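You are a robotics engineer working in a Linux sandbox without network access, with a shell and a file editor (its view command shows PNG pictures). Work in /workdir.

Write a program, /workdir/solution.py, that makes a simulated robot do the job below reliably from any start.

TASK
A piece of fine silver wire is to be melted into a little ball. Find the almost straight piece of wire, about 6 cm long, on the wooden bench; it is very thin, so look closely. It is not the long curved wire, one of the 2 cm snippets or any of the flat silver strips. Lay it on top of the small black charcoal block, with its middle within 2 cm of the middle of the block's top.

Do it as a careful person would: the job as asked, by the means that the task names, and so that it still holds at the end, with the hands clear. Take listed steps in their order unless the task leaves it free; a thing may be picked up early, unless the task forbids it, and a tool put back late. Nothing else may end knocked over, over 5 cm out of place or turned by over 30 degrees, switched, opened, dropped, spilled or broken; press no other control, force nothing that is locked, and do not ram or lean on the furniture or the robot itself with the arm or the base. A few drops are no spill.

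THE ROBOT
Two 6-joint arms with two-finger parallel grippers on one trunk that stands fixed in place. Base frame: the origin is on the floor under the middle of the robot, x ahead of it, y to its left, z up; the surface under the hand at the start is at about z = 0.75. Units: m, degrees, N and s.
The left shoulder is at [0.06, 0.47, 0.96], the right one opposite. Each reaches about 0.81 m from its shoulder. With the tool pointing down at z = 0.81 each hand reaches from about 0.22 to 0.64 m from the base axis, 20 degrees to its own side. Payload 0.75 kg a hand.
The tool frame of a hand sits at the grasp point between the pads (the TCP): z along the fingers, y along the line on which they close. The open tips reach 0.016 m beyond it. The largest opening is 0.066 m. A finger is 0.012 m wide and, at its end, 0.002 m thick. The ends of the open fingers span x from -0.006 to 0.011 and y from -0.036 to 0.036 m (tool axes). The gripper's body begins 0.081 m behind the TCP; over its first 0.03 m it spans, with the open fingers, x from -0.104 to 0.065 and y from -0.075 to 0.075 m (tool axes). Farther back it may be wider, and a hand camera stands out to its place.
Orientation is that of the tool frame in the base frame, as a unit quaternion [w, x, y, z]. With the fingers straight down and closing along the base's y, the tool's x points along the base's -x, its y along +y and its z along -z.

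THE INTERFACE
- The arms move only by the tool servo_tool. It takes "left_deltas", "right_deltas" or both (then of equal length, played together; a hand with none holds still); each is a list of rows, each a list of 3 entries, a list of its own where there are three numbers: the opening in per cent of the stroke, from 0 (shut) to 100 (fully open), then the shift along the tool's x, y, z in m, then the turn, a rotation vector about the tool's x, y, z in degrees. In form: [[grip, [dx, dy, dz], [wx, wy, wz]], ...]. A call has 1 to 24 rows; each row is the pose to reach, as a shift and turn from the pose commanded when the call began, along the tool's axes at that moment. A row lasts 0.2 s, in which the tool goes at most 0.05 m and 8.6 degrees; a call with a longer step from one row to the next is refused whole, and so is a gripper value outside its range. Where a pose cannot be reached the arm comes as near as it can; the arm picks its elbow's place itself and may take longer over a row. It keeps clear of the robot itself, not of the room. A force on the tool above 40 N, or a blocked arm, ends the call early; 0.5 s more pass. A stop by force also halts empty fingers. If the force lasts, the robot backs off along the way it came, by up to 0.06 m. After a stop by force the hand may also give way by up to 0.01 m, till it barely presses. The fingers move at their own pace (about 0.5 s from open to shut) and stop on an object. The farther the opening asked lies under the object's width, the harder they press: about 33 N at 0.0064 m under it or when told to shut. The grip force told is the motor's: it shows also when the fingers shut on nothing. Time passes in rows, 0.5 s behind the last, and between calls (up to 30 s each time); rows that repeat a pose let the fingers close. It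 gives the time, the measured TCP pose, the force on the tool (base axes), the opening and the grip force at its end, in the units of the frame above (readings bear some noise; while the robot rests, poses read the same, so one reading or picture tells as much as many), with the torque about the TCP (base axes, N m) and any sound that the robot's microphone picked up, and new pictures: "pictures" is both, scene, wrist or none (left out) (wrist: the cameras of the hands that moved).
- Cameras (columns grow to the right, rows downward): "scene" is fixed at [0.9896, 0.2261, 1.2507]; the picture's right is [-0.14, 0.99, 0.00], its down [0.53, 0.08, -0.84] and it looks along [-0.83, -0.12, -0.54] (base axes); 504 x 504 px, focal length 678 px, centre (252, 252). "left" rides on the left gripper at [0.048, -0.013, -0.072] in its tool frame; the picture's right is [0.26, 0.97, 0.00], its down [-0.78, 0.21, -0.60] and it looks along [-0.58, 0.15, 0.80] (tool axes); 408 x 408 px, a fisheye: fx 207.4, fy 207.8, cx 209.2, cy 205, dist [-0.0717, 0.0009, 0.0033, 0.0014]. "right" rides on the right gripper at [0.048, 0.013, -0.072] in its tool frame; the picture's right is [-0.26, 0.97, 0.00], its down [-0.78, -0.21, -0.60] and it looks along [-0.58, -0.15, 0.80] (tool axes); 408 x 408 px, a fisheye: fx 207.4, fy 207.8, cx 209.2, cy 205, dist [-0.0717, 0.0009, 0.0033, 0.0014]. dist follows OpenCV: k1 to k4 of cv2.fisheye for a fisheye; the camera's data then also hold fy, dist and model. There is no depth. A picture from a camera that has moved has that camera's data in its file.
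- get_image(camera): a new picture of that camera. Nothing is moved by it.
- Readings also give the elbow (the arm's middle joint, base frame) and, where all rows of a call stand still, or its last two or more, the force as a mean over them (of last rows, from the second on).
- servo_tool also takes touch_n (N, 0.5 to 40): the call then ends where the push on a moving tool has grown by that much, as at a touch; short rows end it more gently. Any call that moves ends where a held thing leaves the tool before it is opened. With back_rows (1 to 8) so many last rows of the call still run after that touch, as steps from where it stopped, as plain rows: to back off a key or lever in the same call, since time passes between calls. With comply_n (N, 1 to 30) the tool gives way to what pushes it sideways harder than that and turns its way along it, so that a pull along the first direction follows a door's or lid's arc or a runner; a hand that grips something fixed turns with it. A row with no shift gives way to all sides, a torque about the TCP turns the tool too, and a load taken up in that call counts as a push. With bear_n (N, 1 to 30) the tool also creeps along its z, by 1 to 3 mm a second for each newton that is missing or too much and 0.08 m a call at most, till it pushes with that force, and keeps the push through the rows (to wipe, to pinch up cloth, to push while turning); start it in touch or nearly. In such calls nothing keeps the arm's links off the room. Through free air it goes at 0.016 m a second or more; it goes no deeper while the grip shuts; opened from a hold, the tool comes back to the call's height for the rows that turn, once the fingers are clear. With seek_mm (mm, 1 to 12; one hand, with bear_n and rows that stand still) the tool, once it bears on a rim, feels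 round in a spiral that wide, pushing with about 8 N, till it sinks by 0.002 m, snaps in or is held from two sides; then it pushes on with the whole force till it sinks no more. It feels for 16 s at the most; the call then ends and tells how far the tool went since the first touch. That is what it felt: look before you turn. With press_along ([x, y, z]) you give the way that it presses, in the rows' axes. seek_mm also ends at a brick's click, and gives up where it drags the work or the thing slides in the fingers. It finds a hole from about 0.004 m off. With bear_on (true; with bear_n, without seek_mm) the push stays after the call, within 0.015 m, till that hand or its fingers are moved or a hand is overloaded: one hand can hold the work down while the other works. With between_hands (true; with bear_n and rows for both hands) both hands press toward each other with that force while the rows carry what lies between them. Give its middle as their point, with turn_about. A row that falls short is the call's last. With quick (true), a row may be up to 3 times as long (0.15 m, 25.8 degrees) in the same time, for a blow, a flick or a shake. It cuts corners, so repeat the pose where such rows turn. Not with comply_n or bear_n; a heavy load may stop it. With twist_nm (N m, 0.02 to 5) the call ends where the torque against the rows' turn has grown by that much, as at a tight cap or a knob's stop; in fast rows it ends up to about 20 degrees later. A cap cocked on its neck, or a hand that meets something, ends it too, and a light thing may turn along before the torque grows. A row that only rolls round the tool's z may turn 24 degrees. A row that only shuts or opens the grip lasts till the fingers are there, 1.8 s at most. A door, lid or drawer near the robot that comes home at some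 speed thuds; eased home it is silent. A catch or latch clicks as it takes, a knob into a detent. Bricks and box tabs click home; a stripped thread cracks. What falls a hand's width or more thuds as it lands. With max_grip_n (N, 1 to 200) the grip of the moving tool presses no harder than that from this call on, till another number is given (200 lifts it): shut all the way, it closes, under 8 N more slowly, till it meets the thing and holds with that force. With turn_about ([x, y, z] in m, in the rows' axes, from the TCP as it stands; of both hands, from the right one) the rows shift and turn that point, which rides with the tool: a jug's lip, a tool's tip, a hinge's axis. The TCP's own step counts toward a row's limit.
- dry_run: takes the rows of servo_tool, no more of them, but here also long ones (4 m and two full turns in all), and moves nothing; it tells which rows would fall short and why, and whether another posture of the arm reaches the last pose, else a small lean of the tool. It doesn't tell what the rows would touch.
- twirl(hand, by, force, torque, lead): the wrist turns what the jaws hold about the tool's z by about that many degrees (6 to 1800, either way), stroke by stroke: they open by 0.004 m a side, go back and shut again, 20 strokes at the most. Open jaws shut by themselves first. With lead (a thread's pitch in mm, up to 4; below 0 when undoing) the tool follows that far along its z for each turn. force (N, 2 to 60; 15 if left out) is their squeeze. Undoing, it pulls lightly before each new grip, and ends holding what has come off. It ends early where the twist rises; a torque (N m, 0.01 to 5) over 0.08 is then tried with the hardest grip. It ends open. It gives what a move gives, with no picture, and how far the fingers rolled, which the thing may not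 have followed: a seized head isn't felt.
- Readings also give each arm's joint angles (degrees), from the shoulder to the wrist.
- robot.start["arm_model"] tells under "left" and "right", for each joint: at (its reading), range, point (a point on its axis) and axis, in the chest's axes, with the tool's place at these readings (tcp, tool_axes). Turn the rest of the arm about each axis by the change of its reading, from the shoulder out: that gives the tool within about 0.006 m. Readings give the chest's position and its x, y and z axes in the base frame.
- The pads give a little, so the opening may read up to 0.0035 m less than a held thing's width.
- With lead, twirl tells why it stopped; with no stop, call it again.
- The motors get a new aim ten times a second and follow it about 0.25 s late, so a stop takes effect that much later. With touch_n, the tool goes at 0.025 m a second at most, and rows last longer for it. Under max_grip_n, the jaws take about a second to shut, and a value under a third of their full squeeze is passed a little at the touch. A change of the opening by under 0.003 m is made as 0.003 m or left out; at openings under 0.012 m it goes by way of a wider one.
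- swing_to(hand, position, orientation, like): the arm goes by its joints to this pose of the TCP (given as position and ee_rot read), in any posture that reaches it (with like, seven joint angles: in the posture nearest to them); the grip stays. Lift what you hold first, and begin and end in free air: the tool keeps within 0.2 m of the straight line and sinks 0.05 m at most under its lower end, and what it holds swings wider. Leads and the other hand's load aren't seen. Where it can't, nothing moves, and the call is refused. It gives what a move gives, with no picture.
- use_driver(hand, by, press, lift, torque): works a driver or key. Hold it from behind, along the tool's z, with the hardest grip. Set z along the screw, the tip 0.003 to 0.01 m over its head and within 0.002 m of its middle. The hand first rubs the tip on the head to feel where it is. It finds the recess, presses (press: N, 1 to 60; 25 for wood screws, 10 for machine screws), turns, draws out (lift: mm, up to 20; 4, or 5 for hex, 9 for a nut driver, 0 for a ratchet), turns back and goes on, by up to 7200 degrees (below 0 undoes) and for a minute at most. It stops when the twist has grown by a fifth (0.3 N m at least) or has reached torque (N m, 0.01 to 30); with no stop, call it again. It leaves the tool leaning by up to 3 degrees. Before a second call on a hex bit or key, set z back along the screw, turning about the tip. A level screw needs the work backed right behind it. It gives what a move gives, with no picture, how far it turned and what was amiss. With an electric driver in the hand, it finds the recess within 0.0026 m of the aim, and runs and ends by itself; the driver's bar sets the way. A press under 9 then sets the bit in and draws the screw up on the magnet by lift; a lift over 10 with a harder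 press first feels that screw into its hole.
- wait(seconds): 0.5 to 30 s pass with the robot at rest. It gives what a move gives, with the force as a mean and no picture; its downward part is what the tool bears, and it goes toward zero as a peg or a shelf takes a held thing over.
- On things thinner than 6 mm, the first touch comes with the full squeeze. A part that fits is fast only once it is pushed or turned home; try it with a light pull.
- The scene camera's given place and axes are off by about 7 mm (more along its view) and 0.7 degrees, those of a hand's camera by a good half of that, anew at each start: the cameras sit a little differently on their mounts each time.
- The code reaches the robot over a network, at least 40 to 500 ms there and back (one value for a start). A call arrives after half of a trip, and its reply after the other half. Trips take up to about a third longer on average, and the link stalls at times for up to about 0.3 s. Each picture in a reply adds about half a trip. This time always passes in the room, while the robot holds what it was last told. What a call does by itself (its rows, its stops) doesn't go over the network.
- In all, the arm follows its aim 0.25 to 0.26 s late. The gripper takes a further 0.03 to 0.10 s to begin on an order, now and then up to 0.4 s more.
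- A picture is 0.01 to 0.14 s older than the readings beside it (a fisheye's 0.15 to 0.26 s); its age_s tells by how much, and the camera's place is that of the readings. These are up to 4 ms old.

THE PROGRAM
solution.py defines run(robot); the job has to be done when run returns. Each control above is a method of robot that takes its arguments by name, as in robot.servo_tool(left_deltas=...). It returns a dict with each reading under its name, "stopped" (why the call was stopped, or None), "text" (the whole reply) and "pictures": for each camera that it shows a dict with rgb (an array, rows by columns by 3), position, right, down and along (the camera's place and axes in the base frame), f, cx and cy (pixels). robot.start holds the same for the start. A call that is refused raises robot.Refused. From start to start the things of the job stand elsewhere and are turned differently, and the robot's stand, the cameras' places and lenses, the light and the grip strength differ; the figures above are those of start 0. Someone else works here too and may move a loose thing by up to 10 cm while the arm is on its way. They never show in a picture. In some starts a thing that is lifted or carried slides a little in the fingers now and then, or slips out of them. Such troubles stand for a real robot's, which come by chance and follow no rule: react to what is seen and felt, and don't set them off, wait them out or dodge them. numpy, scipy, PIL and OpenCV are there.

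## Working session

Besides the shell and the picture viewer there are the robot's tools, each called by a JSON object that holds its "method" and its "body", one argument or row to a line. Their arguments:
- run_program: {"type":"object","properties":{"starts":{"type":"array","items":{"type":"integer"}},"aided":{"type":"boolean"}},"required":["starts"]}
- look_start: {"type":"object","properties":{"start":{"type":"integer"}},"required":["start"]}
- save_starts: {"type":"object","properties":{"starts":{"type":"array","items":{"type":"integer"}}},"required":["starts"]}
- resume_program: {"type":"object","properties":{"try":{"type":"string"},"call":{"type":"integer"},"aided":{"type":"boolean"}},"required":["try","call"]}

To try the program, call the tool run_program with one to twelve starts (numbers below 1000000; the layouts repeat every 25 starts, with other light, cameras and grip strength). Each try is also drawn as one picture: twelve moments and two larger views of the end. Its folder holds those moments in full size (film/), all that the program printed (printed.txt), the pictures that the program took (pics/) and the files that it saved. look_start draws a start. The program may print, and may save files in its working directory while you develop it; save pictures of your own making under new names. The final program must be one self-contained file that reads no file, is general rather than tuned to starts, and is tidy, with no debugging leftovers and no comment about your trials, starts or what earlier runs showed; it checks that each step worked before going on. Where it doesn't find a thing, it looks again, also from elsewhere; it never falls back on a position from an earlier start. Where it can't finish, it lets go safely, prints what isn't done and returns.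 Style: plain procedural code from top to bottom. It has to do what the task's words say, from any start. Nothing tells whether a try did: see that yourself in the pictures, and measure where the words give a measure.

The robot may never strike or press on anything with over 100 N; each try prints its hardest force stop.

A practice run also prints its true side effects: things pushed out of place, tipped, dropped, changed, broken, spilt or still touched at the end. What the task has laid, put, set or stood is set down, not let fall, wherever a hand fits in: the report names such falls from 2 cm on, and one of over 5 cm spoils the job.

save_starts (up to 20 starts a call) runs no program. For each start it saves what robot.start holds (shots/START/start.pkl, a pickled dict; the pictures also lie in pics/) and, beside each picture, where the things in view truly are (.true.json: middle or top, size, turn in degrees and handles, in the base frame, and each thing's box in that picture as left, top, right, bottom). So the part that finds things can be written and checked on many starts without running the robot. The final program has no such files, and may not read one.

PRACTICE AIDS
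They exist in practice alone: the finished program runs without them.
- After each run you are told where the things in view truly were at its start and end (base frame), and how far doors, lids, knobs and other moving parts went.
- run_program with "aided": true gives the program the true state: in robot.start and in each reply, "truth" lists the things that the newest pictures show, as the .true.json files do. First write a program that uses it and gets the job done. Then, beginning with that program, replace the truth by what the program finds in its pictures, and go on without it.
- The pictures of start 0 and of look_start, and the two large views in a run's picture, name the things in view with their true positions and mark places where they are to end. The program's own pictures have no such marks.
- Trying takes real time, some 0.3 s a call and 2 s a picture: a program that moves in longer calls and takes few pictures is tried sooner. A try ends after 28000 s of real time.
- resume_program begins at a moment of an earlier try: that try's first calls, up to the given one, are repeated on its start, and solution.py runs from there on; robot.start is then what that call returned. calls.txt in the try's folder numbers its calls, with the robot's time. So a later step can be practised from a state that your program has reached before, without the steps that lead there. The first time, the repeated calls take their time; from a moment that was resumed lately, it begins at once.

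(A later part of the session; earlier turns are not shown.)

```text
truly, at the start (base frame, m): short silver wire middle [0.337, 0.201, 0.75], turned -90.0 degrees; charcoal block middle [0.495, 0.158, 0.76], turned 25.0 degrees; torch igniter button middle [0.585, 0.025, 0.897], slid to -0.0 (shut 0.0, open 0.005); torch gas knob middle [0.585, 0.0, 0.875], turned to 0.0 degrees (shut 0.0, open 120.0); narrow silver ring middle [0.515, -0.08, 0.756], turned -90.0 degrees; steel bench block middle [0.35, -0.2, 0.76], turned -86.0 degrees; blackened silver ring middle [0.51, -0.112, 0.757], turned -90.0 degrees; butane blowtorch middle [0.585, 0.041, 0.821], turned -90.0 degrees; long silver offcut middle [0.38, 0.331, 0.75], turned -90.0 degrees; short silver offcut middle [0.394, 0.328, 0.75], turned -90.0 degrees; silver bezel strip middle [0.328, 0.304, 0.751], turned -90.0 degrees; soldering block middle [0.408, 0.556, 0.786], turned -69.0 degrees; brass tweezers arm middle [0.439, 0.327, 0.755], turned to -0.0 degrees (shut 0.0, open 4.0); first silver bezel strip bend middle [0.336, 0.286, 0.75], turned to 0.0 degrees (shut 0.0, open 80.0); brass tweezers middle [0.44, 0.321, 0.755], turned 46.0 degrees; wide silver ring middle [0.56, -0.08, 0.76], turned -90.0 degrees
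truly, at the end (base frame, m): short silver wire middle [0.326, 0.212, 0.75], turned -90.0 degrees; charcoal block middle [0.495, 0.158, 0.76], turned 25.0 degrees; fourth silver bezel strip bend middle [0.358, 0.241, 0.752], turned to 0.0 degrees (shut 0.0, open 80.0); third silver bezel strip bend middle [0.352, 0.254, 0.751], turned to 0.0 degrees (shut 0.0, open 80.0); second silver bezel strip bend middle [0.345, 0.27, 0.75], turned to 0.0 degrees (shut 0.0, open 80.0); first silver bezel strip bend middle [0.336, 0.286, 0.75], turned to 0.0 degrees (shut 0.0, open 80.0); silver bezel strip middle [0.328, 0.304, 0.751], turned -90.0 degrees; soldering pick middle [0.434, 0.277, 0.754], turned 43.0 degrees; thin silver offcut middle [0.447, 0.186, 0.75], turned -90.0 degrees; long silver offcut middle [0.38, 0.331, 0.75], turned -90.0 degrees; short silver offcut middle [0.394, 0.328, 0.75], turned -90.0 degrees; brass tweezers middle [0.44, 0.321, 0.755], turned 46.0 degrees; silver star plate middle [0.464, 0.244, 0.75], turned -90.0 degrees; silver star plate middle [0.47, 0.215, 0.75], turned -90.0 degrees; brass tweezers arm middle [0.439, 0.327, 0.755], turned to -0.0 degrees (shut 0.0, open 4.0); silver star plate middle [0.486, 0.276, 0.75], turned -90.0 degrees
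truly, parts that move: torch igniter button slides from 0 (shut) to 5 (open) mm: -0 at the start, -0 to -0 on the way, -0 at the end; torch gas knob turns from 0 (shut) to 120 (open) degrees: 0 at the start, 0 to 0 on the way, 0 at the end; brass tweezers arm turns from 0 (shut) to 4 (open) degrees: -0 at the start, -0 to -0 on the way, -0 at the end; first silver bezel strip bend turns from 0 (shut) to 80 (open) degrees: 0 at the start, 0 to 0 on the way, 0 at the end; second silver bezel strip bend turns from 0 (shut) to 80 (open) degrees: 0 at the start, 0 to 0 on the way, 0 at the end; third silver bezel strip bend turns from 0 (shut) to 80 (open) degrees: 0 at the start, 0 to 0 on the way, 0 at the end; third hand jaw turns from 0 (shut) to 10 (open) degrees: -0 at the start, -0 to -0 on the way, -0 at the end; fourth silver bezel strip bend turns from 0 (shut) to 80 (open) degrees: 0 at the start, 0 to 0 on the way, 0 at the end

start 82: the program crashed; ended at 201 s after 133 calls; force stops 0; side effects: none; picture: runs/019_start82/film.png
truly, at the start (base frame, m): short silver wire middle [0.337, 0.201, 0.75], turned -90.0 degrees; charcoal block middle [0.495, 0.158, 0.76], turned 25.0 degrees; long silver offcut middle [0.38, 0.331, 0.75], turned -90.0 degrees; short silver offcut middle [0.394, 0.328, 0.75], turned -90.0 degrees; brass tweezers arm middle [0.439, 0.327, 0.755], turned to -0.0 degrees (shut 0.0, open 4.0); brass tweezers middle [0.44, 0.321, 0.755], turned 46.0 degrees; silver bezel strip middle [0.328, 0.304, 0.751], turned -90.0 degrees; soldering pick middle [0.434, 0.277, 0.754], turned 43.0 degrees; first silver bezel strip bend middle [0.336, 0.286, 0.75], turned to 0.0 degrees (shut 0.0, open 80.0); second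 silver bezel strip bend middle [0.345, 0.27, 0.75], turned to 0.0 degrees (shut 0.0, open 80.0); third hand jaw middle [0.58, 0.439, 0.826], turned to -0.0 degrees (shut 0.0, open 10.0); third silver bezel strip bend middle [0.352, 0.254, 0.751], turned to 0.0 degrees (shut 0.0, open 80.0); third hand arm middle [0.59, 0.401, 0.818], turned to 0.0 degrees (shut -25.0, open 50.0); fourth silver bezel strip bend middle [0.358, 0.241, 0.752], turned to 0.0 degrees (shut 0.0, open 80.0); silver star plate middle [0.487, 0.276, 0.75], turned -90.0 degrees; silver star plate middle [0.464, 0.243, 0.75], turned -90.0 degrees
truly, at the end (base frame, m): short silver wire middle [0.321, 0.193, 0.75], turned 4.0 degrees; charcoal block middle [0.495, 0.158, 0.76], turned 25.0 degrees; fourth silver bezel strip bend middle [0.358, 0.241, 0.752], turned to 0.0 degrees (shut 0.0, open 80.0); third silver bezel strip bend middle [0.352, 0.254, 0.751], turned to 0.0 degrees (shut 0.0, open 80.0); second silver bezel strip bend middle [0.345, 0.27, 0.75], turned to 0.0 degrees (shut 0.0, open 80.0); long silver wire middle [0.403, 0.196, 0.75], turned -90.0 degrees; first silver bezel strip bend middle [0.336, 0.286, 0.75], turned to 0.0 degrees (shut 0.0, open 80.0); first long silver wire bend middle [0.418, 0.164, 0.75], turned to -0.0 degrees (shut 0.0, open 80.0); silver bezel strip middle [0.328, 0.304, 0.751], turned -90.0 degrees; third long silver wire bend middle [0.394, 0.1, 0.75], turned to -0.0 degrees (shut 0.0, open 80.0); second long silver wire bend middle [0.415, 0.129, 0.75], turned to -0.0 degrees (shut 0.0, open 80.0); soldering pick middle [0.434, 0.277, 0.754], turned 43.0 degrees; thin silver offcut middle [0.447, 0.186, 0.75], turned -90.0 degrees; long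 silver offcut middle [0.38, 0.331, 0.75], turned -90.0 degrees; short silver offcut middle [0.394, 0.328, 0.75], turned -90.0 degrees; silver star plate middle [0.47, 0.215, 0.75], turned -90.0 degrees
truly, parts that move: brass tweezers arm turns from 0 (shut) to 4 (open) degrees: -0 at the start, -0 to -0 on the way, -0 at the end; first silver bezel strip bend turns from 0 (shut) to 80 (open) degrees: 0 at the start, 0 to 0 on the way, 0 at the end; second silver bezel strip bend turns from 0 (shut) to 80 (open) degrees: 0 at the start, 0 to 0 on the way, 0 at the end; third hand jaw turns from 0 (shut) to 10 (open) degrees: -0 at the start, -0 to -0 on the way, -0 at the end; third silver bezel strip bend turns from 0 (shut) to 80 (open) degrees: 0 at the start, 0 to 0 on the way, 0 at the end; third hand arm turns from -25 (shut) to 50 (open) degrees: 0 at the start, 0 to 0 on the way, 0 at the end; fourth silver bezel strip bend turns from 0 (shut) to 80 (open) degrees: 0 at the start, 0 to 0 on the way, 0 at the end; torch igniter button slides from 0 (shut) to 5 (open) mm: -0 at the start, -0 to -0 on the way, -0 at the end
Traceback (most recent call last):
  File "solution.py", line 229, in run
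    try: trial(robot)
         ~~~~~^^^^^^^
  File "solution.py", line 257, in trial
    toward(robot,[at[0],at[1],0.81],tool_axes(hd),60,max_grip_n=200)
    ~~~~~~^^^^^^^^^^^^^^^^^^^^^^^^^^^^^^^^^^^^^^^^^^^^^^^^^^^^^^^^^^
  File "solution.py", line 215, in toward
    return shift_by(robot,pr-p,Rotation.from_matrix(Rr@R1.T).as_rotvec(),grip,**kw)
  File "solution.py", line 209, in shift_by
    r=robot.servo_tool(left_deltas=rows,**kw); S['r']=r; LOG.append(r)
Refused: the rows must be a list of 1 to 24 entries

start 10: the program ran to its end; ended at 195 s after 138 calls; force stops 1, the hardest at 51 N; side effects: wire short on the floor; wire long was pushed out of place; wire long bend1 was changed; wire short was dropped, not set down; picture: runs/019_start10/film.png
truly, at the start (base frame, m): short silver wire middle [0.404, 0.121, 0.75], turned -90.0 degrees; charcoal block middle [0.537, 0.136, 0.76], turned -84.0 degrees; torch igniter button middle [0.585, -0.025, 0.897], slid to -0.0 (shut 0.0, open 0.005); torch gas knob middle [0.585, -0.05, 0.875], turned to 0.0 degrees (shut 0.0, open 120.0); long silver offcut middle [0.38, 0.281, 0.75], turned -90.0 degrees; short silver offcut middle [0.394, 0.278, 0.75], turned -90.0 degrees; brass tweezers arm middle [0.439, 0.277, 0.755], turned to -0.0 degrees (shut 0.0, open 4.0); brass tweezers middle [0.44, 0.271, 0.755], turned 46.0 degrees; silver bezel strip middle [0.328, 0.254, 0.751], turned -90.0 degrees; first silver bezel strip bend middle [0.336, 0.236, 0.75], turned to 0.0 degrees (shut 0.0, open 80.0); soldering pick middle [0.434, 0.227, 0.754], turned 43.0 degrees; second silver bezel strip bend middle [0.345, 0.22, 0.75], turned to 0.0 degrees (shut 0.0, open 80.0); third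 hand jaw middle [0.58, 0.389, 0.826], turned to -0.0 degrees (shut 0.0, open 10.0); butane blowtorch middle [0.585, -0.009, 0.821], turned -90.0 degrees; third silver bezel strip bend middle [0.352, 0.204, 0.751], turned to 0.0 degrees (shut 0.0, open 80.0); third hand arm middle [0.59, 0.351, 0.818], turned to 0.0 degrees (shut -25.0, open 50.0)
truly, at the end (base frame, m): short silver wire middle [1.026, -1.559, 0.0], turned 56.0 degrees; charcoal block middle [0.537, 0.136, 0.76], turned -84.0 degrees; thin silver offcut middle [0.447, 0.136, 0.75], turned -90.0 degrees; fourth silver bezel strip bend middle [0.358, 0.191, 0.752], turned to 0.0 degrees (shut 0.0, open 80.0); third silver bezel strip bend middle [0.352, 0.204, 0.751], turned to 0.0 degrees (shut 0.0, open 80.0); silver star plate middle [0.47, 0.165, 0.75], turned -90.0 degrees; second silver bezel strip bend middle [0.345, 0.22, 0.75], turned to 0.0 degrees (shut 0.0, open 80.0); soldering pick middle [0.434, 0.227, 0.754], turned 43.0 degrees; silver star plate middle [0.464, 0.193, 0.75], turned -90.0 degrees; first silver bezel strip bend middle [0.336, 0.236, 0.75], turned to 0.0 degrees (shut 0.0, open 80.0); silver bezel strip middle [0.328, 0.254, 0.751], turned -90.0 degrees; brass tweezers middle [0.44, 0.271, 0.755], turned 46.0 degrees; silver star plate middle [0.487, 0.226, 0.75], turned -90.0 degrees; narrow silver ring middle [0.515, -0.13, 0.756], turned -90.0 degrees; short silver offcut middle [0.394, 0.278, 0.75], turned -90.0 degrees; long silver offcut middle [0.38, 0.281, 0.75], turned -90.0 degrees
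truly, parts that move: torch igniter button slides from 0 (shut) to 5 (open) mm: -0 at the start, -0 to -0 on the way, -0 at the end; torch gas knob turns from 0 (shut) to 120 (open) degrees: 0 at the start, 0 to 0 on the way, 0 at the end; brass tweezers arm turns from 0 (shut) to 4 (open) degrees: -0 at the start, -0 to -0 on the way, -0 at the end; first silver bezel strip bend turns from 0 (shut) to 80 (open) degrees: 0 at the start, 0 to 0 on the way, 0 at the end; second silver bezel strip bend turns from 0 (shut) to 80 (open) degrees: 0 at the start, 0 to 0 on the way, 0 at the end; third hand jaw turns from 0 (shut) to 10 (open) degrees: -0 at the start, -0 to -0 on the way, -0 at the end; third silver bezel strip bend turns from 0 (shut) to 80 (open) degrees: 0 at the start, 0 to 0 on the way, 0 at the end; third hand arm turns from -25 (shut) to 50 (open) degrees: 0 at the start, 0 to 0 on the way, 0 at the end

start 35: the program ran to its end; ended at 147 s after 109 calls; force stops 1, the hardest at 40 N; side effects: wire short on the floor; wire long bend1 was changed; wire short was dropped, not set down; picture: runs/019_start35/film.png
truly, at the start (base frame, m): short silver wire middle [0.404, 0.121, 0.75], turned -90.0 degrees; charcoal block middle [0.537, 0.136, 0.76], turned -84.0 degrees; third hand jaw middle [0.58, 0.389, 0.826], turned to -0.0 degrees (shut 0.0, open 10.0); third hand arm middle [0.59, 0.351, 0.818], turned to 0.0 degrees (shut -25.0, open 50.0); third hand swivel middle [0.61, 0.321, 0.818], turned to 0.0 degrees (shut -80.0, open 80.0); steel bench block middle [0.35, -0.25, 0.76], turned -86.0 degrees; soldering block middle [0.409, 0.506, 0.786], turned -69.0 degrees; thin silver offcut middle [0.447,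 0.136, 0.75], turned -90.0 degrees; fourth silver bezel strip bend middle [0.358, 0.191, 0.752], turned to 0.0 degrees (shut 0.0, open 80.0); brass tweezers arm middle [0.439, 0.277, 0.755], turned to -0.0 degrees (shut 0.0, open 4.0); brass tweezers middle [0.44, 0.271, 0.755], turned 46.0 degrees; short silver offcut middle [0.394, 0.278, 0.75], turned -90.0 degrees; third silver bezel strip bend middle [0.352, 0.204, 0.751], turned to 0.0 degrees (shut 0.0, open 80.0); narrow silver ring middle [0.515, -0.13, 0.756], turned -90.0 degrees; long silver offcut middle [0.38, 0.281, 0.75], turned -90.0 degrees; torch igniter button middle [0.585, -0.025, 0.897], slid to -0.0 (shut 0.0, open 0.005)
truly, at the end (base frame, m): short silver wire middle [0.39, 0.125, 0.0], turned -52.0 degrees; charcoal block middle [0.537, 0.136, 0.76], turned -84.0 degrees; long silver wire middle [0.4, 0.143, 0.75], turned -83.0 degrees; thin silver offcut middle [0.447, 0.136, 0.75], turned -90.0 degrees; fourth silver bezel strip bend middle [0.358, 0.191, 0.752], turned to 0.0 degrees (shut 0.0, open 80.0); silver star plate middle [0.47, 0.165, 0.75], turned -90.0 degrees; red stone middle [0.475, 0.164, 0.752], turned -60.0 degrees; soldering pick middle [0.434, 0.227, 0.754], turned 43.0 degrees; third silver bezel strip bend middle [0.352, 0.204, 0.751], turned to 0.0 degrees (shut 0.0, open 80.0); purple stone middle [0.466, 0.192, 0.752], turned -90.0 degrees; silver star plate middle [0.464, 0.193, 0.75], turned -90.0 degrees; pink stone middle [0.489, 0.225, 0.752], turned -90.0 degrees; silver star plate middle [0.487, 0.226, 0.75], turned -90.0 degrees; brass tweezers middle [0.44, 0.271, 0.755], turned 46.0 degrees; silver bezel strip middle [0.328, 0.254, 0.751], turned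 -90.0 degrees; short silver offcut middle [0.394, 0.278, 0.75], turned -90.0 degrees
truly, parts that move: third hand jaw turns from 0 (shut) to 10 (open) degrees: -0 at the start, -0 to -0 on the way, -0 at the end; third hand arm turns from -25 (shut) to 50 (open) degrees: 0 at the start, 0 to 0 on the way, 0 at the end; third hand swivel turns from -80 (shut) to 80 (open) degrees: 0 at the start, 0 to 0 on the way, 0 at the end; fourth silver bezel strip bend turns from 0 (shut) to 80 (open) degrees: 0 at the start, 0 to 0 on the way, 0 at the end; brass tweezers arm turns from 0 (shut) to 4 (open) degrees: -0 at the start, -0 to -0 on the way, -0 at the end; third silver bezel strip bend turns from 0 (shut) to 80 (open) degrees: 0 at the start, 0 to 0 on the way, 0 at the end; torch igniter button slides from 0 (shut) to 5 (open) mm: -0 at the start, -0 to -0 on the way, -0 at the end; first silver bezel strip bend turns from 0 (shut) to 80 (open) degrees: 0 at the start, 0 to 0 on the way, 0 at the end

start 13: the program ran to its end; ended at 35 s after 22 calls; force stops 0; side effects: none; picture: runs/019_start13/film.png
truly, at the start (base frame, m): short silver wire middle [0.422, 0.091, 0.75], turned -90.0 degrees; charcoal block middle [0.629, 0.174, 0.76], turned -11.0 degrees; silver bezel strip middle [0.378, 0.254, 0.751], turned -90.0 degrees; long silver offcut middle [0.43, 0.281, 0.75], turned -90.0 degrees; first silver bezel strip bend middle [0.386, 0.236, 0.75], turned to 0.0 degrees (shut 0.0, open 80.0); short silver offcut middle [0.444, 0.278, 0.75], turned -90.0 degrees; second silver bezel strip bend middle [0.395, 0.22, 0.75], turned to 0.0 degrees (shut 0.0, open 80.0); third silver bezel strip bend middle [0.402,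 0.204, 0.751], turned to 0.0 degrees (shut 0.0, open 80.0); brass tweezers middle [0.49, 0.271, 0.755], turned 46.0 degrees; fourth silver bezel strip bend middle [0.408, 0.191, 0.752], turned to 0.0 degrees (shut 0.0, open 80.0); brass tweezers arm middle [0.489, 0.277, 0.755], turned to -0.0 degrees (shut 0.0, open 4.0); soldering pick middle [0.484, 0.227, 0.754], turned 43.0 degrees; torch igniter button middle [0.635, -0.025, 0.897], slid to -0.0 (shut 0.0, open 0.005); soldering block middle [0.458, 0.506, 0.786], turned -69.0 degrees; torch gas knob middle [0.635, -0.05, 0.875], turned to 0.0 degrees (shut 0.0, open 120.0); steel bench block middle [0.4, -0.25, 0.76], turned -86.0 degrees
truly, at the end (base frame, m): short silver wire middle [0.422, 0.092, 0.75], turned -91.0 degrees; charcoal block middle [0.629, 0.174, 0.76], turned -11.0 degrees; third long silver wire bend middle [0.444, 0.05, 0.75], turned to -0.0 degrees (shut 0.0, open 80.0); first long silver wire bend middle [0.467, 0.114, 0.75], turned to -0.0 degrees (shut 0.0, open 80.0); long silver wire middle [0.453, 0.146, 0.75], turned -90.0 degrees; thin silver offcut middle [0.497, 0.136, 0.75], turned -90.0 degrees; fourth silver bezel strip bend middle [0.408, 0.191, 0.752], turned to 0.0 degrees (shut 0.0, open 80.0); third silver bezel strip bend middle [0.402, 0.204, 0.751], turned to 0.0 degrees (shut 0.0, open 80.0); silver star plate middle [0.52, 0.165, 0.75], turned -90.0 degrees; red stone middle [0.525, 0.164, 0.752], turned -60.0 degrees; soldering pick middle [0.484, 0.227, 0.754], turned 43.0 degrees; second silver bezel strip bend middle [0.395, 0.22, 0.75], turned to 0.0 degrees (shut 0.0, open 80.0); purple stone middle [0.516, 0.193, 0.752], turned -90.0 degrees; silver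 star plate middle [0.514, 0.194, 0.75], turned -90.0 degrees; first silver bezel strip bend middle [0.386, 0.236, 0.75], turned to 0.0 degrees (shut 0.0, open 80.0); silver bezel strip middle [0.378, 0.254, 0.751], turned -90.0 degrees
truly, parts that move: first silver bezel strip bend turns from 0 (shut) to 80 (open) degrees: 0 at the start, 0 to 0 on the way, 0 at the end; second silver bezel strip bend turns from 0 (shut) to 80 (open) degrees: 0 at the start, 0 to 0 on the way, 0 at the end; third silver bezel strip bend turns from 0 (shut) to 80 (open) degrees: 0 at the start, 0 to 0 on the way, 0 at the end; fourth silver bezel strip bend turns from 0 (shut) to 80 (open) degrees: 0 at the start, 0 to 0 on the way, 0 at the end; brass tweezers arm turns from 0 (shut) to 4 (open) degrees: -0 at the start, -0 to -0 on the way, -0 at the end; torch igniter button slides from 0 (shut) to 5 (open) mm: -0 at the start, -0 to -0 on the way, -0 at the end; torch gas knob turns from 0 (shut) to 120 (open) degrees: 0 at the start, 0 to 0 on the way, 0 at the end; first long silver wire bend turns from 0 (shut) to 80 (open) degrees: -0 at the start, -0 to -0 on the way, -0 at the end

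start 38: the program ran to its end; ended at 147 s after 107 calls; force stops 0; side effects: wire short on the floor; picture: runs/019_start38/film.png
truly, at the start (base frame, m): short silver wire middle [0.422, 0.091, 0.75], turned -90.0 degrees; charcoal block middle [0.629, 0.174, 0.76], turned -11.0 degrees; brass tweezers middle [0.49, 0.271, 0.755], turned 46.0 degrees; short silver offcut middle [0.444, 0.278, 0.75], turned -90.0 degrees; long silver offcut middle [0.43, 0.281, 0.75], turned -90.0 degrees; brass tweezers arm middle [0.489, 0.277, 0.755], turned to -0.0 degrees (shut 0.0, open 4.0); silver bezel strip middle [0.378, 0.254, 0.751], turned -90.0 degrees; soldering pick middle [0.484, 0.227, 0.754], turned 43.0 degrees; first silver bezel strip bend middle [0.386, 0.236, 0.75], turned to 0.0 degrees (shut 0.0, open 80.0); second silver bezel strip bend middle [0.395, 0.22, 0.75], turned to 0.0 degrees (shut 0.0, open 80.0); third silver bezel strip bend middle [0.402, 0.204, 0.751], turned to 0.0 degrees (shut 0.0, open 80.0); fourth silver bezel strip bend middle [0.408, 0.191, 0.752], turned to 0.0 degrees (shut 0.0, open 80.0); third hand jaw middle [0.63, 0.389, 0.826], turned to -0.0 degrees (shut 0.0, open 10.0); third hand arm middle [0.64, 0.351, 0.818], turned to 0.0 degrees (shut -25.0, open 50.0); silver star plate middle [0.536, 0.226, 0.75], turned -90.0 degrees; silver star plate middle [0.514, 0.194, 0.75], turned -90.0 degrees
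truly, at the end (base frame, m): short silver wire middle [2.56, 1.114, 0.0], turned 33.0 degrees; charcoal block middle [0.629, 0.174, 0.76], turned -11.0 degrees; first long silver wire bend middle [0.467, 0.114, 0.75], turned to -0.0 degrees (shut 0.0, open 80.0); long silver wire middle [0.453, 0.146, 0.75], turned -90.0 degrees; thin silver offcut middle [0.497, 0.136, 0.75], turned -90.0 degrees; fourth silver bezel strip bend middle [0.408, 0.191, 0.752], turned to 0.0 degrees (shut 0.0, open 80.0); third silver bezel strip bend middle [0.402, 0.204, 0.751], turned to 0.0 degrees (shut 0.0, open 80.0); second silver bezel strip bend middle [0.395, 0.22, 0.75], turned to 0.0 degrees (shut 0.0, open 80.0); silver star plate middle [0.52, 0.165, 0.75], turned -90.0 degrees; soldering pick middle [0.484, 0.227, 0.754], turned 43.0 degrees; red stone middle [0.525, 0.164, 0.752], turned -60.0 degrees; opal stone middle [0.518, 0.187, 0.751], turned -90.0 degrees; purple stone middle [0.516, 0.193, 0.752], turned -90.0 degrees; silver star plate middle [0.514, 0.194, 0.75], turned -90.0 degrees; first silver bezel strip bend middle [0.386, 0.236, 0.75], turned to 0.0 degrees (shut 0.0, open 80.0); opal stone middle [0.518, 0.198, 0.751], turned -90.0 degrees
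truly, parts that move: brass tweezers arm turns from 0 (shut) to 4 (open) degrees: -0 at the start, -0 to -0 on the way, -0 at the end; first silver bezel strip bend turns from 0 (shut) to 80 (open) degrees: 0 at the start, 0 to 0 on the way, 0 at the end; second silver bezel strip bend turns from 0 (shut) to 80 (open) degrees: 0 at the start, 0 to 0 on the way, 0 at the end; third silver bezel strip bend turns from 0 (shut) to 80 (open) degrees: 0 at the start, 0 to 0 on the way, 0 at the end; fourth silver bezel strip bend turns from 0 (shut) to 80 (open) degrees: 0 at the start, 0 to 0 on the way, 0 at the end; third hand jaw turns from 0 (shut) to 10 (open) degrees: -0 at the start, -0 to -0 on the way, -0 at the end; third hand arm turns from -25 (shut) to 50 (open) degrees: 0 at the start, 0 to 0 on the way, 0 at the end; torch igniter button slides from 0 (shut) to 5 (open) mm: -0 at the start, -0 to -0 on the way, -0 at the end

start 3: the program ran to its end; ended at 80 s after 53 calls; force stops 1, the hardest at 40 N; side effects: wire short on the floor; wire short was dropped, not set down; picture: runs/019_start3/film.png
truly, at the start (base frame, m): short silver wire middle [0.345, -0.005, 0.75], turned -90.0 degrees; charcoal block middle [0.613, 0.098, 0.76], turned 179.0 degrees; silver bezel strip middle [0.328, 0.204, 0.751], turned -90.0 degrees; long silver offcut middle [0.38, 0.231, 0.75], turned -90.0 degrees; first silver bezel strip bend middle [0.336, 0.186, 0.75], turned to 0.0 degrees (shut 0.0, open 80.0); short silver offcut middle [0.394, 0.228, 0.75], turned -90.0 degrees; second silver bezel strip bend middle [0.345, 0.17, 0.75], turned to 0.0 degrees (shut 0.0, open 80.0); brass tweezers middle [0.44, 0.221, 0.755],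 turned 46.0 degrees; third silver bezel strip bend middle [0.352, 0.154, 0.751], turned to 0.0 degrees (shut 0.0, open 80.0); brass tweezers arm middle [0.439, 0.227, 0.755], turned to -0.0 degrees (shut 0.0, open 4.0); fourth silver bezel strip bend middle [0.358, 0.141, 0.752], turned to 0.0 degrees (shut 0.0, open 80.0); soldering pick middle [0.434, 0.177, 0.754], turned 43.0 degrees; silver star plate middle [0.464, 0.143, 0.75], turned -90.0 degrees; silver star plate middle [0.487, 0.176, 0.75], turned -90.0 degrees; torch igniter button middle [0.585, -0.075, 0.897], slid to -0.0 (shut 0.0, open 0.005); torch gas knob middle [0.585, -0.1, 0.875], turned to 0.0 degrees (shut 0.0, open 120.0)
truly, at the end (base frame, m): short silver wire middle [0.325, 0.028, 0.0], turned -167.0 degrees; charcoal block middle [0.613, 0.098, 0.76], turned 179.0 degrees; third long silver wire bend middle [0.394, 0.0, 0.75], turned to -0.0 degrees (shut 0.0, open 80.0); second long silver wire bend middle [0.415, 0.029, 0.75], turned to -0.0 degrees (shut 0.0, open 80.0); first long silver wire bend middle [0.417, 0.064, 0.75], turned to -0.0 degrees (shut 0.0, open 80.0); long silver wire middle [0.403, 0.096, 0.75], turned -90.0 degrees; thin silver offcut middle [0.447, 0.086, 0.75], turned -90.0 degrees; silver star plate middle [0.47, 0.115, 0.75], turned -90.0 degrees; red stone middle [0.475, 0.114, 0.752], turned -60.0 degrees; soldering pick middle [0.434, 0.177, 0.754], turned 43.0 degrees; silver star plate middle [0.464, 0.143, 0.75], turned -90.0 degrees; narrow silver ring middle [0.515, -0.18, 0.756], turned -90.0 degrees; butane blowtorch middle [0.585, -0.059, 0.821], turned -90.0 degrees; silver star plate middle [0.487, 0.176, 0.75], turned -90.0 degrees; brass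 tweezers middle [0.44, 0.221, 0.755], turned 46.0 degrees; blackened silver ring middle [0.51, -0.212, 0.757], turned -90.0 degrees
truly, parts that move: first silver bezel strip bend turns from 0 (shut) to 80 (open) degrees: 0 at the start, 0 to 0 on the way, 0 at the end; second silver bezel strip bend turns from 0 (shut) to 80 (open) degrees: 0 at the start, 0 to 0 on the way, 0 at the end; third silver bezel strip bend turns from 0 (shut) to 80 (open) degrees: 0 at the start, 0 to 0 on the way, 0 at the end; brass tweezers arm turns from 0 (shut) to 4 (open) degrees: -0 at the start, -0 to -0 on the way, -0 at the end; fourth silver bezel strip bend turns from 0 (shut) to 80 (open) degrees: 0 at the start, 0 to 0 on the way, 0 at the end; torch igniter button slides from 0 (shut) to 5 (open) mm: -0 at the start, -0 to -0 on the way, -0 at the end; torch gas knob turns from 0 (shut) to 120 (open) degrees: 0 at the start, 0 to 0 on the way, 0 at the end; third hand jaw turns from 0 (shut) to 10 (open) degrees: -0 at the start, -0 to -0 on the way, -0 at the end

start 53: the program ran to its end; ended at 236 s after 171 calls; force stops 0; side effects: none; picture: runs/019_start53/film.png
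truly, at the start (base frame, m): charcoal block middle [0.613, 0.098, 0.76], turned 179.0 degrees; first silver bezel strip bend middle [0.336, 0.186, 0.75], turned to 0.0 degrees (shut 0.0, open 80.0); second silver bezel strip bend middle [0.345, 0.17, 0.75], turned to 0.0 degrees (shut 0.0, open 80.0); third silver bezel strip bend middle [0.352, 0.154, 0.751], turned to 0.0 degrees (shut 0.0, open 80.0); silver bezel strip middle [0.328, 0.204, 0.751], turned -90.0 degrees; fourth silver bezel strip bend middle [0.358, 0.141, 0.752], turned to 0.0 degrees (shut 0.0, open 80.0); long silver offcut middle [0.38, 0.231, 0.75], turned -90.0 degrees; soldering pick middle [0.434, 0.177, 0.754], turned 43.0 degrees; short silver offcut middle [0.394, 0.228, 0.75], turned -90.0 degrees; brass tweezers middle [0.44, 0.221, 0.755], turned 46.0 degrees; brass tweezers arm middle [0.439, 0.227, 0.755], turned to -0.0 degrees (shut 0.0, open 4.0); silver star plate middle [0.464, 0.143, 0.75], turned -90.0 degrees; thin silver offcut middle [0.447, 0.086, 0.75], turned -90.0 degrees; torch igniter button middle [0.585, -0.075, 0.897], slid to -0.0 (shut 0.0, open 0.005); silver star plate middle [0.47, 0.115, 0.75], turned -90.0 degrees; silver star plate middle [0.487, 0.176, 0.75], turned -90.0 degrees
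truly, at the end (base frame, m): short silver wire middle [0.338, 0.008, 0.75], turned -68.0 degrees; charcoal block middle [0.613, 0.098, 0.76], turned 179.0 degrees; first long silver wire bend middle [0.417, 0.064, 0.75], turned to -0.0 degrees (shut 0.0, open 80.0); long silver wire middle [0.403, 0.096, 0.75], turned -90.0 degrees; thin silver offcut middle [0.447, 0.086, 0.75], turned -90.0 degrees; fourth silver bezel strip bend middle [0.358, 0.141, 0.752], turned to 0.0 degrees (shut 0.0, open 80.0); third silver bezel strip bend middle [0.352, 0.154, 0.751], turned to 0.0 degrees (shut 0.0, open 80.0); silver star plate middle [0.47, 0.115, 0.75], turned -90.0 degrees; second silver bezel strip bend middle [0.345, 0.17, 0.75], turned to 0.0 degrees (shut 0.0, open 80.0); soldering pick middle [0.434, 0.177, 0.754], turned 43.0 degrees; purple stone middle [0.466, 0.142, 0.752], turned -90.0 degrees; silver star plate middle [0.464, 0.143, 0.75], turned -90.0 degrees; first silver bezel strip bend middle [0.336, 0.186, 0.75], turned to 0.0 degrees (shut 0.0, open 80.0); silver bezel strip middle [0.328, 0.204, 0.751], turned -90.0 degrees; silver star plate middle [0.487, 0.176, 0.75], turned -90.0 degrees; brass tweezers middle [0.44, 0.221, 0.755], turned 46.0 degrees
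truly, parts that move: first silver bezel strip bend turns from 0 (shut) to 80 (open) degrees: 0 at the start, 0 to 0 on the way, 0 at the end; second silver bezel strip bend turns from 0 (shut) to 80 (open) degrees: 0 at the start, 0 to 0 on the way, 0 at the end; third silver bezel strip bend turns from 0 (shut) to 80 (open) degrees: 0 at the start, 0 to 0 on the way, 0 at the end; fourth silver bezel strip bend turns from 0 (shut) to 80 (open) degrees: 0 at the start, 0 to 0 on the way, 0 at the end; brass tweezers arm turns from 0 (shut) to 4 (open) degrees: -0 at the start, -0 to -0 on the way, -0 at the end; torch igniter button slides from 0 (shut) to 5 (open) mm: -0 at the start, -0 to -0 on the way, -0 at the end; third hand jaw turns from 0 (shut) to 10 (open) degrees: -0 at the start, -0 to -0 on the way, -0 at the end; third hand arm turns from -25 (shut) to 50 (open) degrees: 0 at the start, 0 to 0 on the way, 0 at the end

start 8: the program ran to its end; ended at 247 s after 184 calls; force stops 1, the hardest at 40 N; side effects: none; picture: runs/019_start8/film.png
truly, at the start (base frame, m): short silver wire middle [0.518, 0.155, 0.75], turned -90.0 degrees; charcoal block middle [0.606, 0.094, 0.76], turned -169.0 degrees; torch igniter button middle [0.585, -0.075, 0.897], slid to -0.0 (shut 0.0, open 0.005); torch gas knob middle [0.585, -0.1, 0.875], turned to 0.0 degrees (shut 0.0, open 120.0); butane blowtorch middle [0.585, -0.059, 0.821], turned -90.0 degrees; thin silver offcut middle [0.447, 0.086, 0.75], turned -90.0 degrees; long silver offcut middle [0.38, 0.231, 0.75], turned -90.0 degrees; short silver offcut middle [0.394, 0.228, 0.75], turned -90.0 degrees; silver bezel strip middle [0.328, 0.204, 0.751], turned -90.0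 degrees; brass tweezers arm middle [0.439, 0.227, 0.755], turned to -0.0 degrees (shut 0.0, open 4.0); brass tweezers middle [0.44, 0.221, 0.755], turned 46.0 degrees; first silver bezel strip bend middle [0.336, 0.186, 0.75], turned to 0.0 degrees (shut 0.0, open 80.0); narrow silver ring middle [0.515, -0.18, 0.756], turned -90.0 degrees; second silver bezel strip bend middle [0.345, 0.17, 0.75], turned to 0.0 degrees (shut 0.0, open 80.0); fourth silver bezel strip bend middle [0.358, 0.141, 0.752], turned to 0.0 degrees (shut 0.0, open 80.0); soldering pick middle [0.434, 0.177, 0.754], turned 43.0 degrees
truly, at the end (base frame, m): short silver wire middle [0.517, 0.156, 0.75], turned -36.0 degrees; charcoal block middle [0.606, 0.094, 0.76], turned -169.0 degrees; pink stone middle [0.489, 0.175, 0.752], turned -90.0 degrees; silver star plate middle [0.486, 0.176, 0.75], turned -90.0 degrees; purple stone middle [0.466, 0.143, 0.752], turned -90.0 degrees; silver star plate middle [0.464, 0.144, 0.75], turned -90.0 degrees; red stone middle [0.475, 0.114, 0.752], turned -60.0 degrees; silver star plate middle [0.47, 0.115, 0.75], turned -90.0 degrees; soldering pick middle [0.434, 0.177, 0.754], turned 43.0 degrees; thin silver offcut middle [0.447, 0.086, 0.75], turned -90.0 degrees; brass tweezers middle [0.44, 0.221, 0.755], turned 46.0 degrees; brass tweezers arm middle [0.439, 0.227, 0.755], turned to -0.0 degrees (shut 0.0, open 4.0); long silver wire middle [0.403, 0.096, 0.75], turned -90.0 degrees; first long silver wire bend middle [0.417, 0.064, 0.75], turned to -0.0 degrees (shut 0.0, open 80.0); third hand stand middle [0.61, 0.272, 0.781], turned -90.0 degrees; third hand swivel middle [0.61, 0.271, 0.818], turned to 0.0 degrees (shut -80.0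, open 80.0)
truly, parts that move: torch igniter button slides from 0 (shut) to 5 (open) mm: -0 at the start, -0 to -0 on the way, -0 at the end; torch gas knob turns from 0 (shut) to 120 (open) degrees: 0 at the start, 0 to 0 on the way, 0 at the end; brass tweezers arm turns from 0 (shut) to 4 (open) degrees: -0 at the start, -0 to -0 on the way, -0 at the end; first silver bezel strip bend turns from 0 (shut) to 80 (open) degrees: 0 at the start, 0 to 0 on the way, 0 at the end; second silver bezel strip bend turns from 0 (shut) to 80 (open) degrees: 0 at the start, 0 to 0 on the way, 0 at the end; fourth silver bezel strip bend turns from 0 (shut) to 80 (open) degrees: 0 at the start, 0 to 0 on the way, 0 at the end; third silver bezel strip bend turns from 0 (shut) to 80 (open) degrees: 0 at the start, 0 to 0 on the way, 0 at the end; third hand jaw turns from 0 (shut) to 10 (open) degrees: -0 at the start, -0 to -0 on the way, -0 at the end
```

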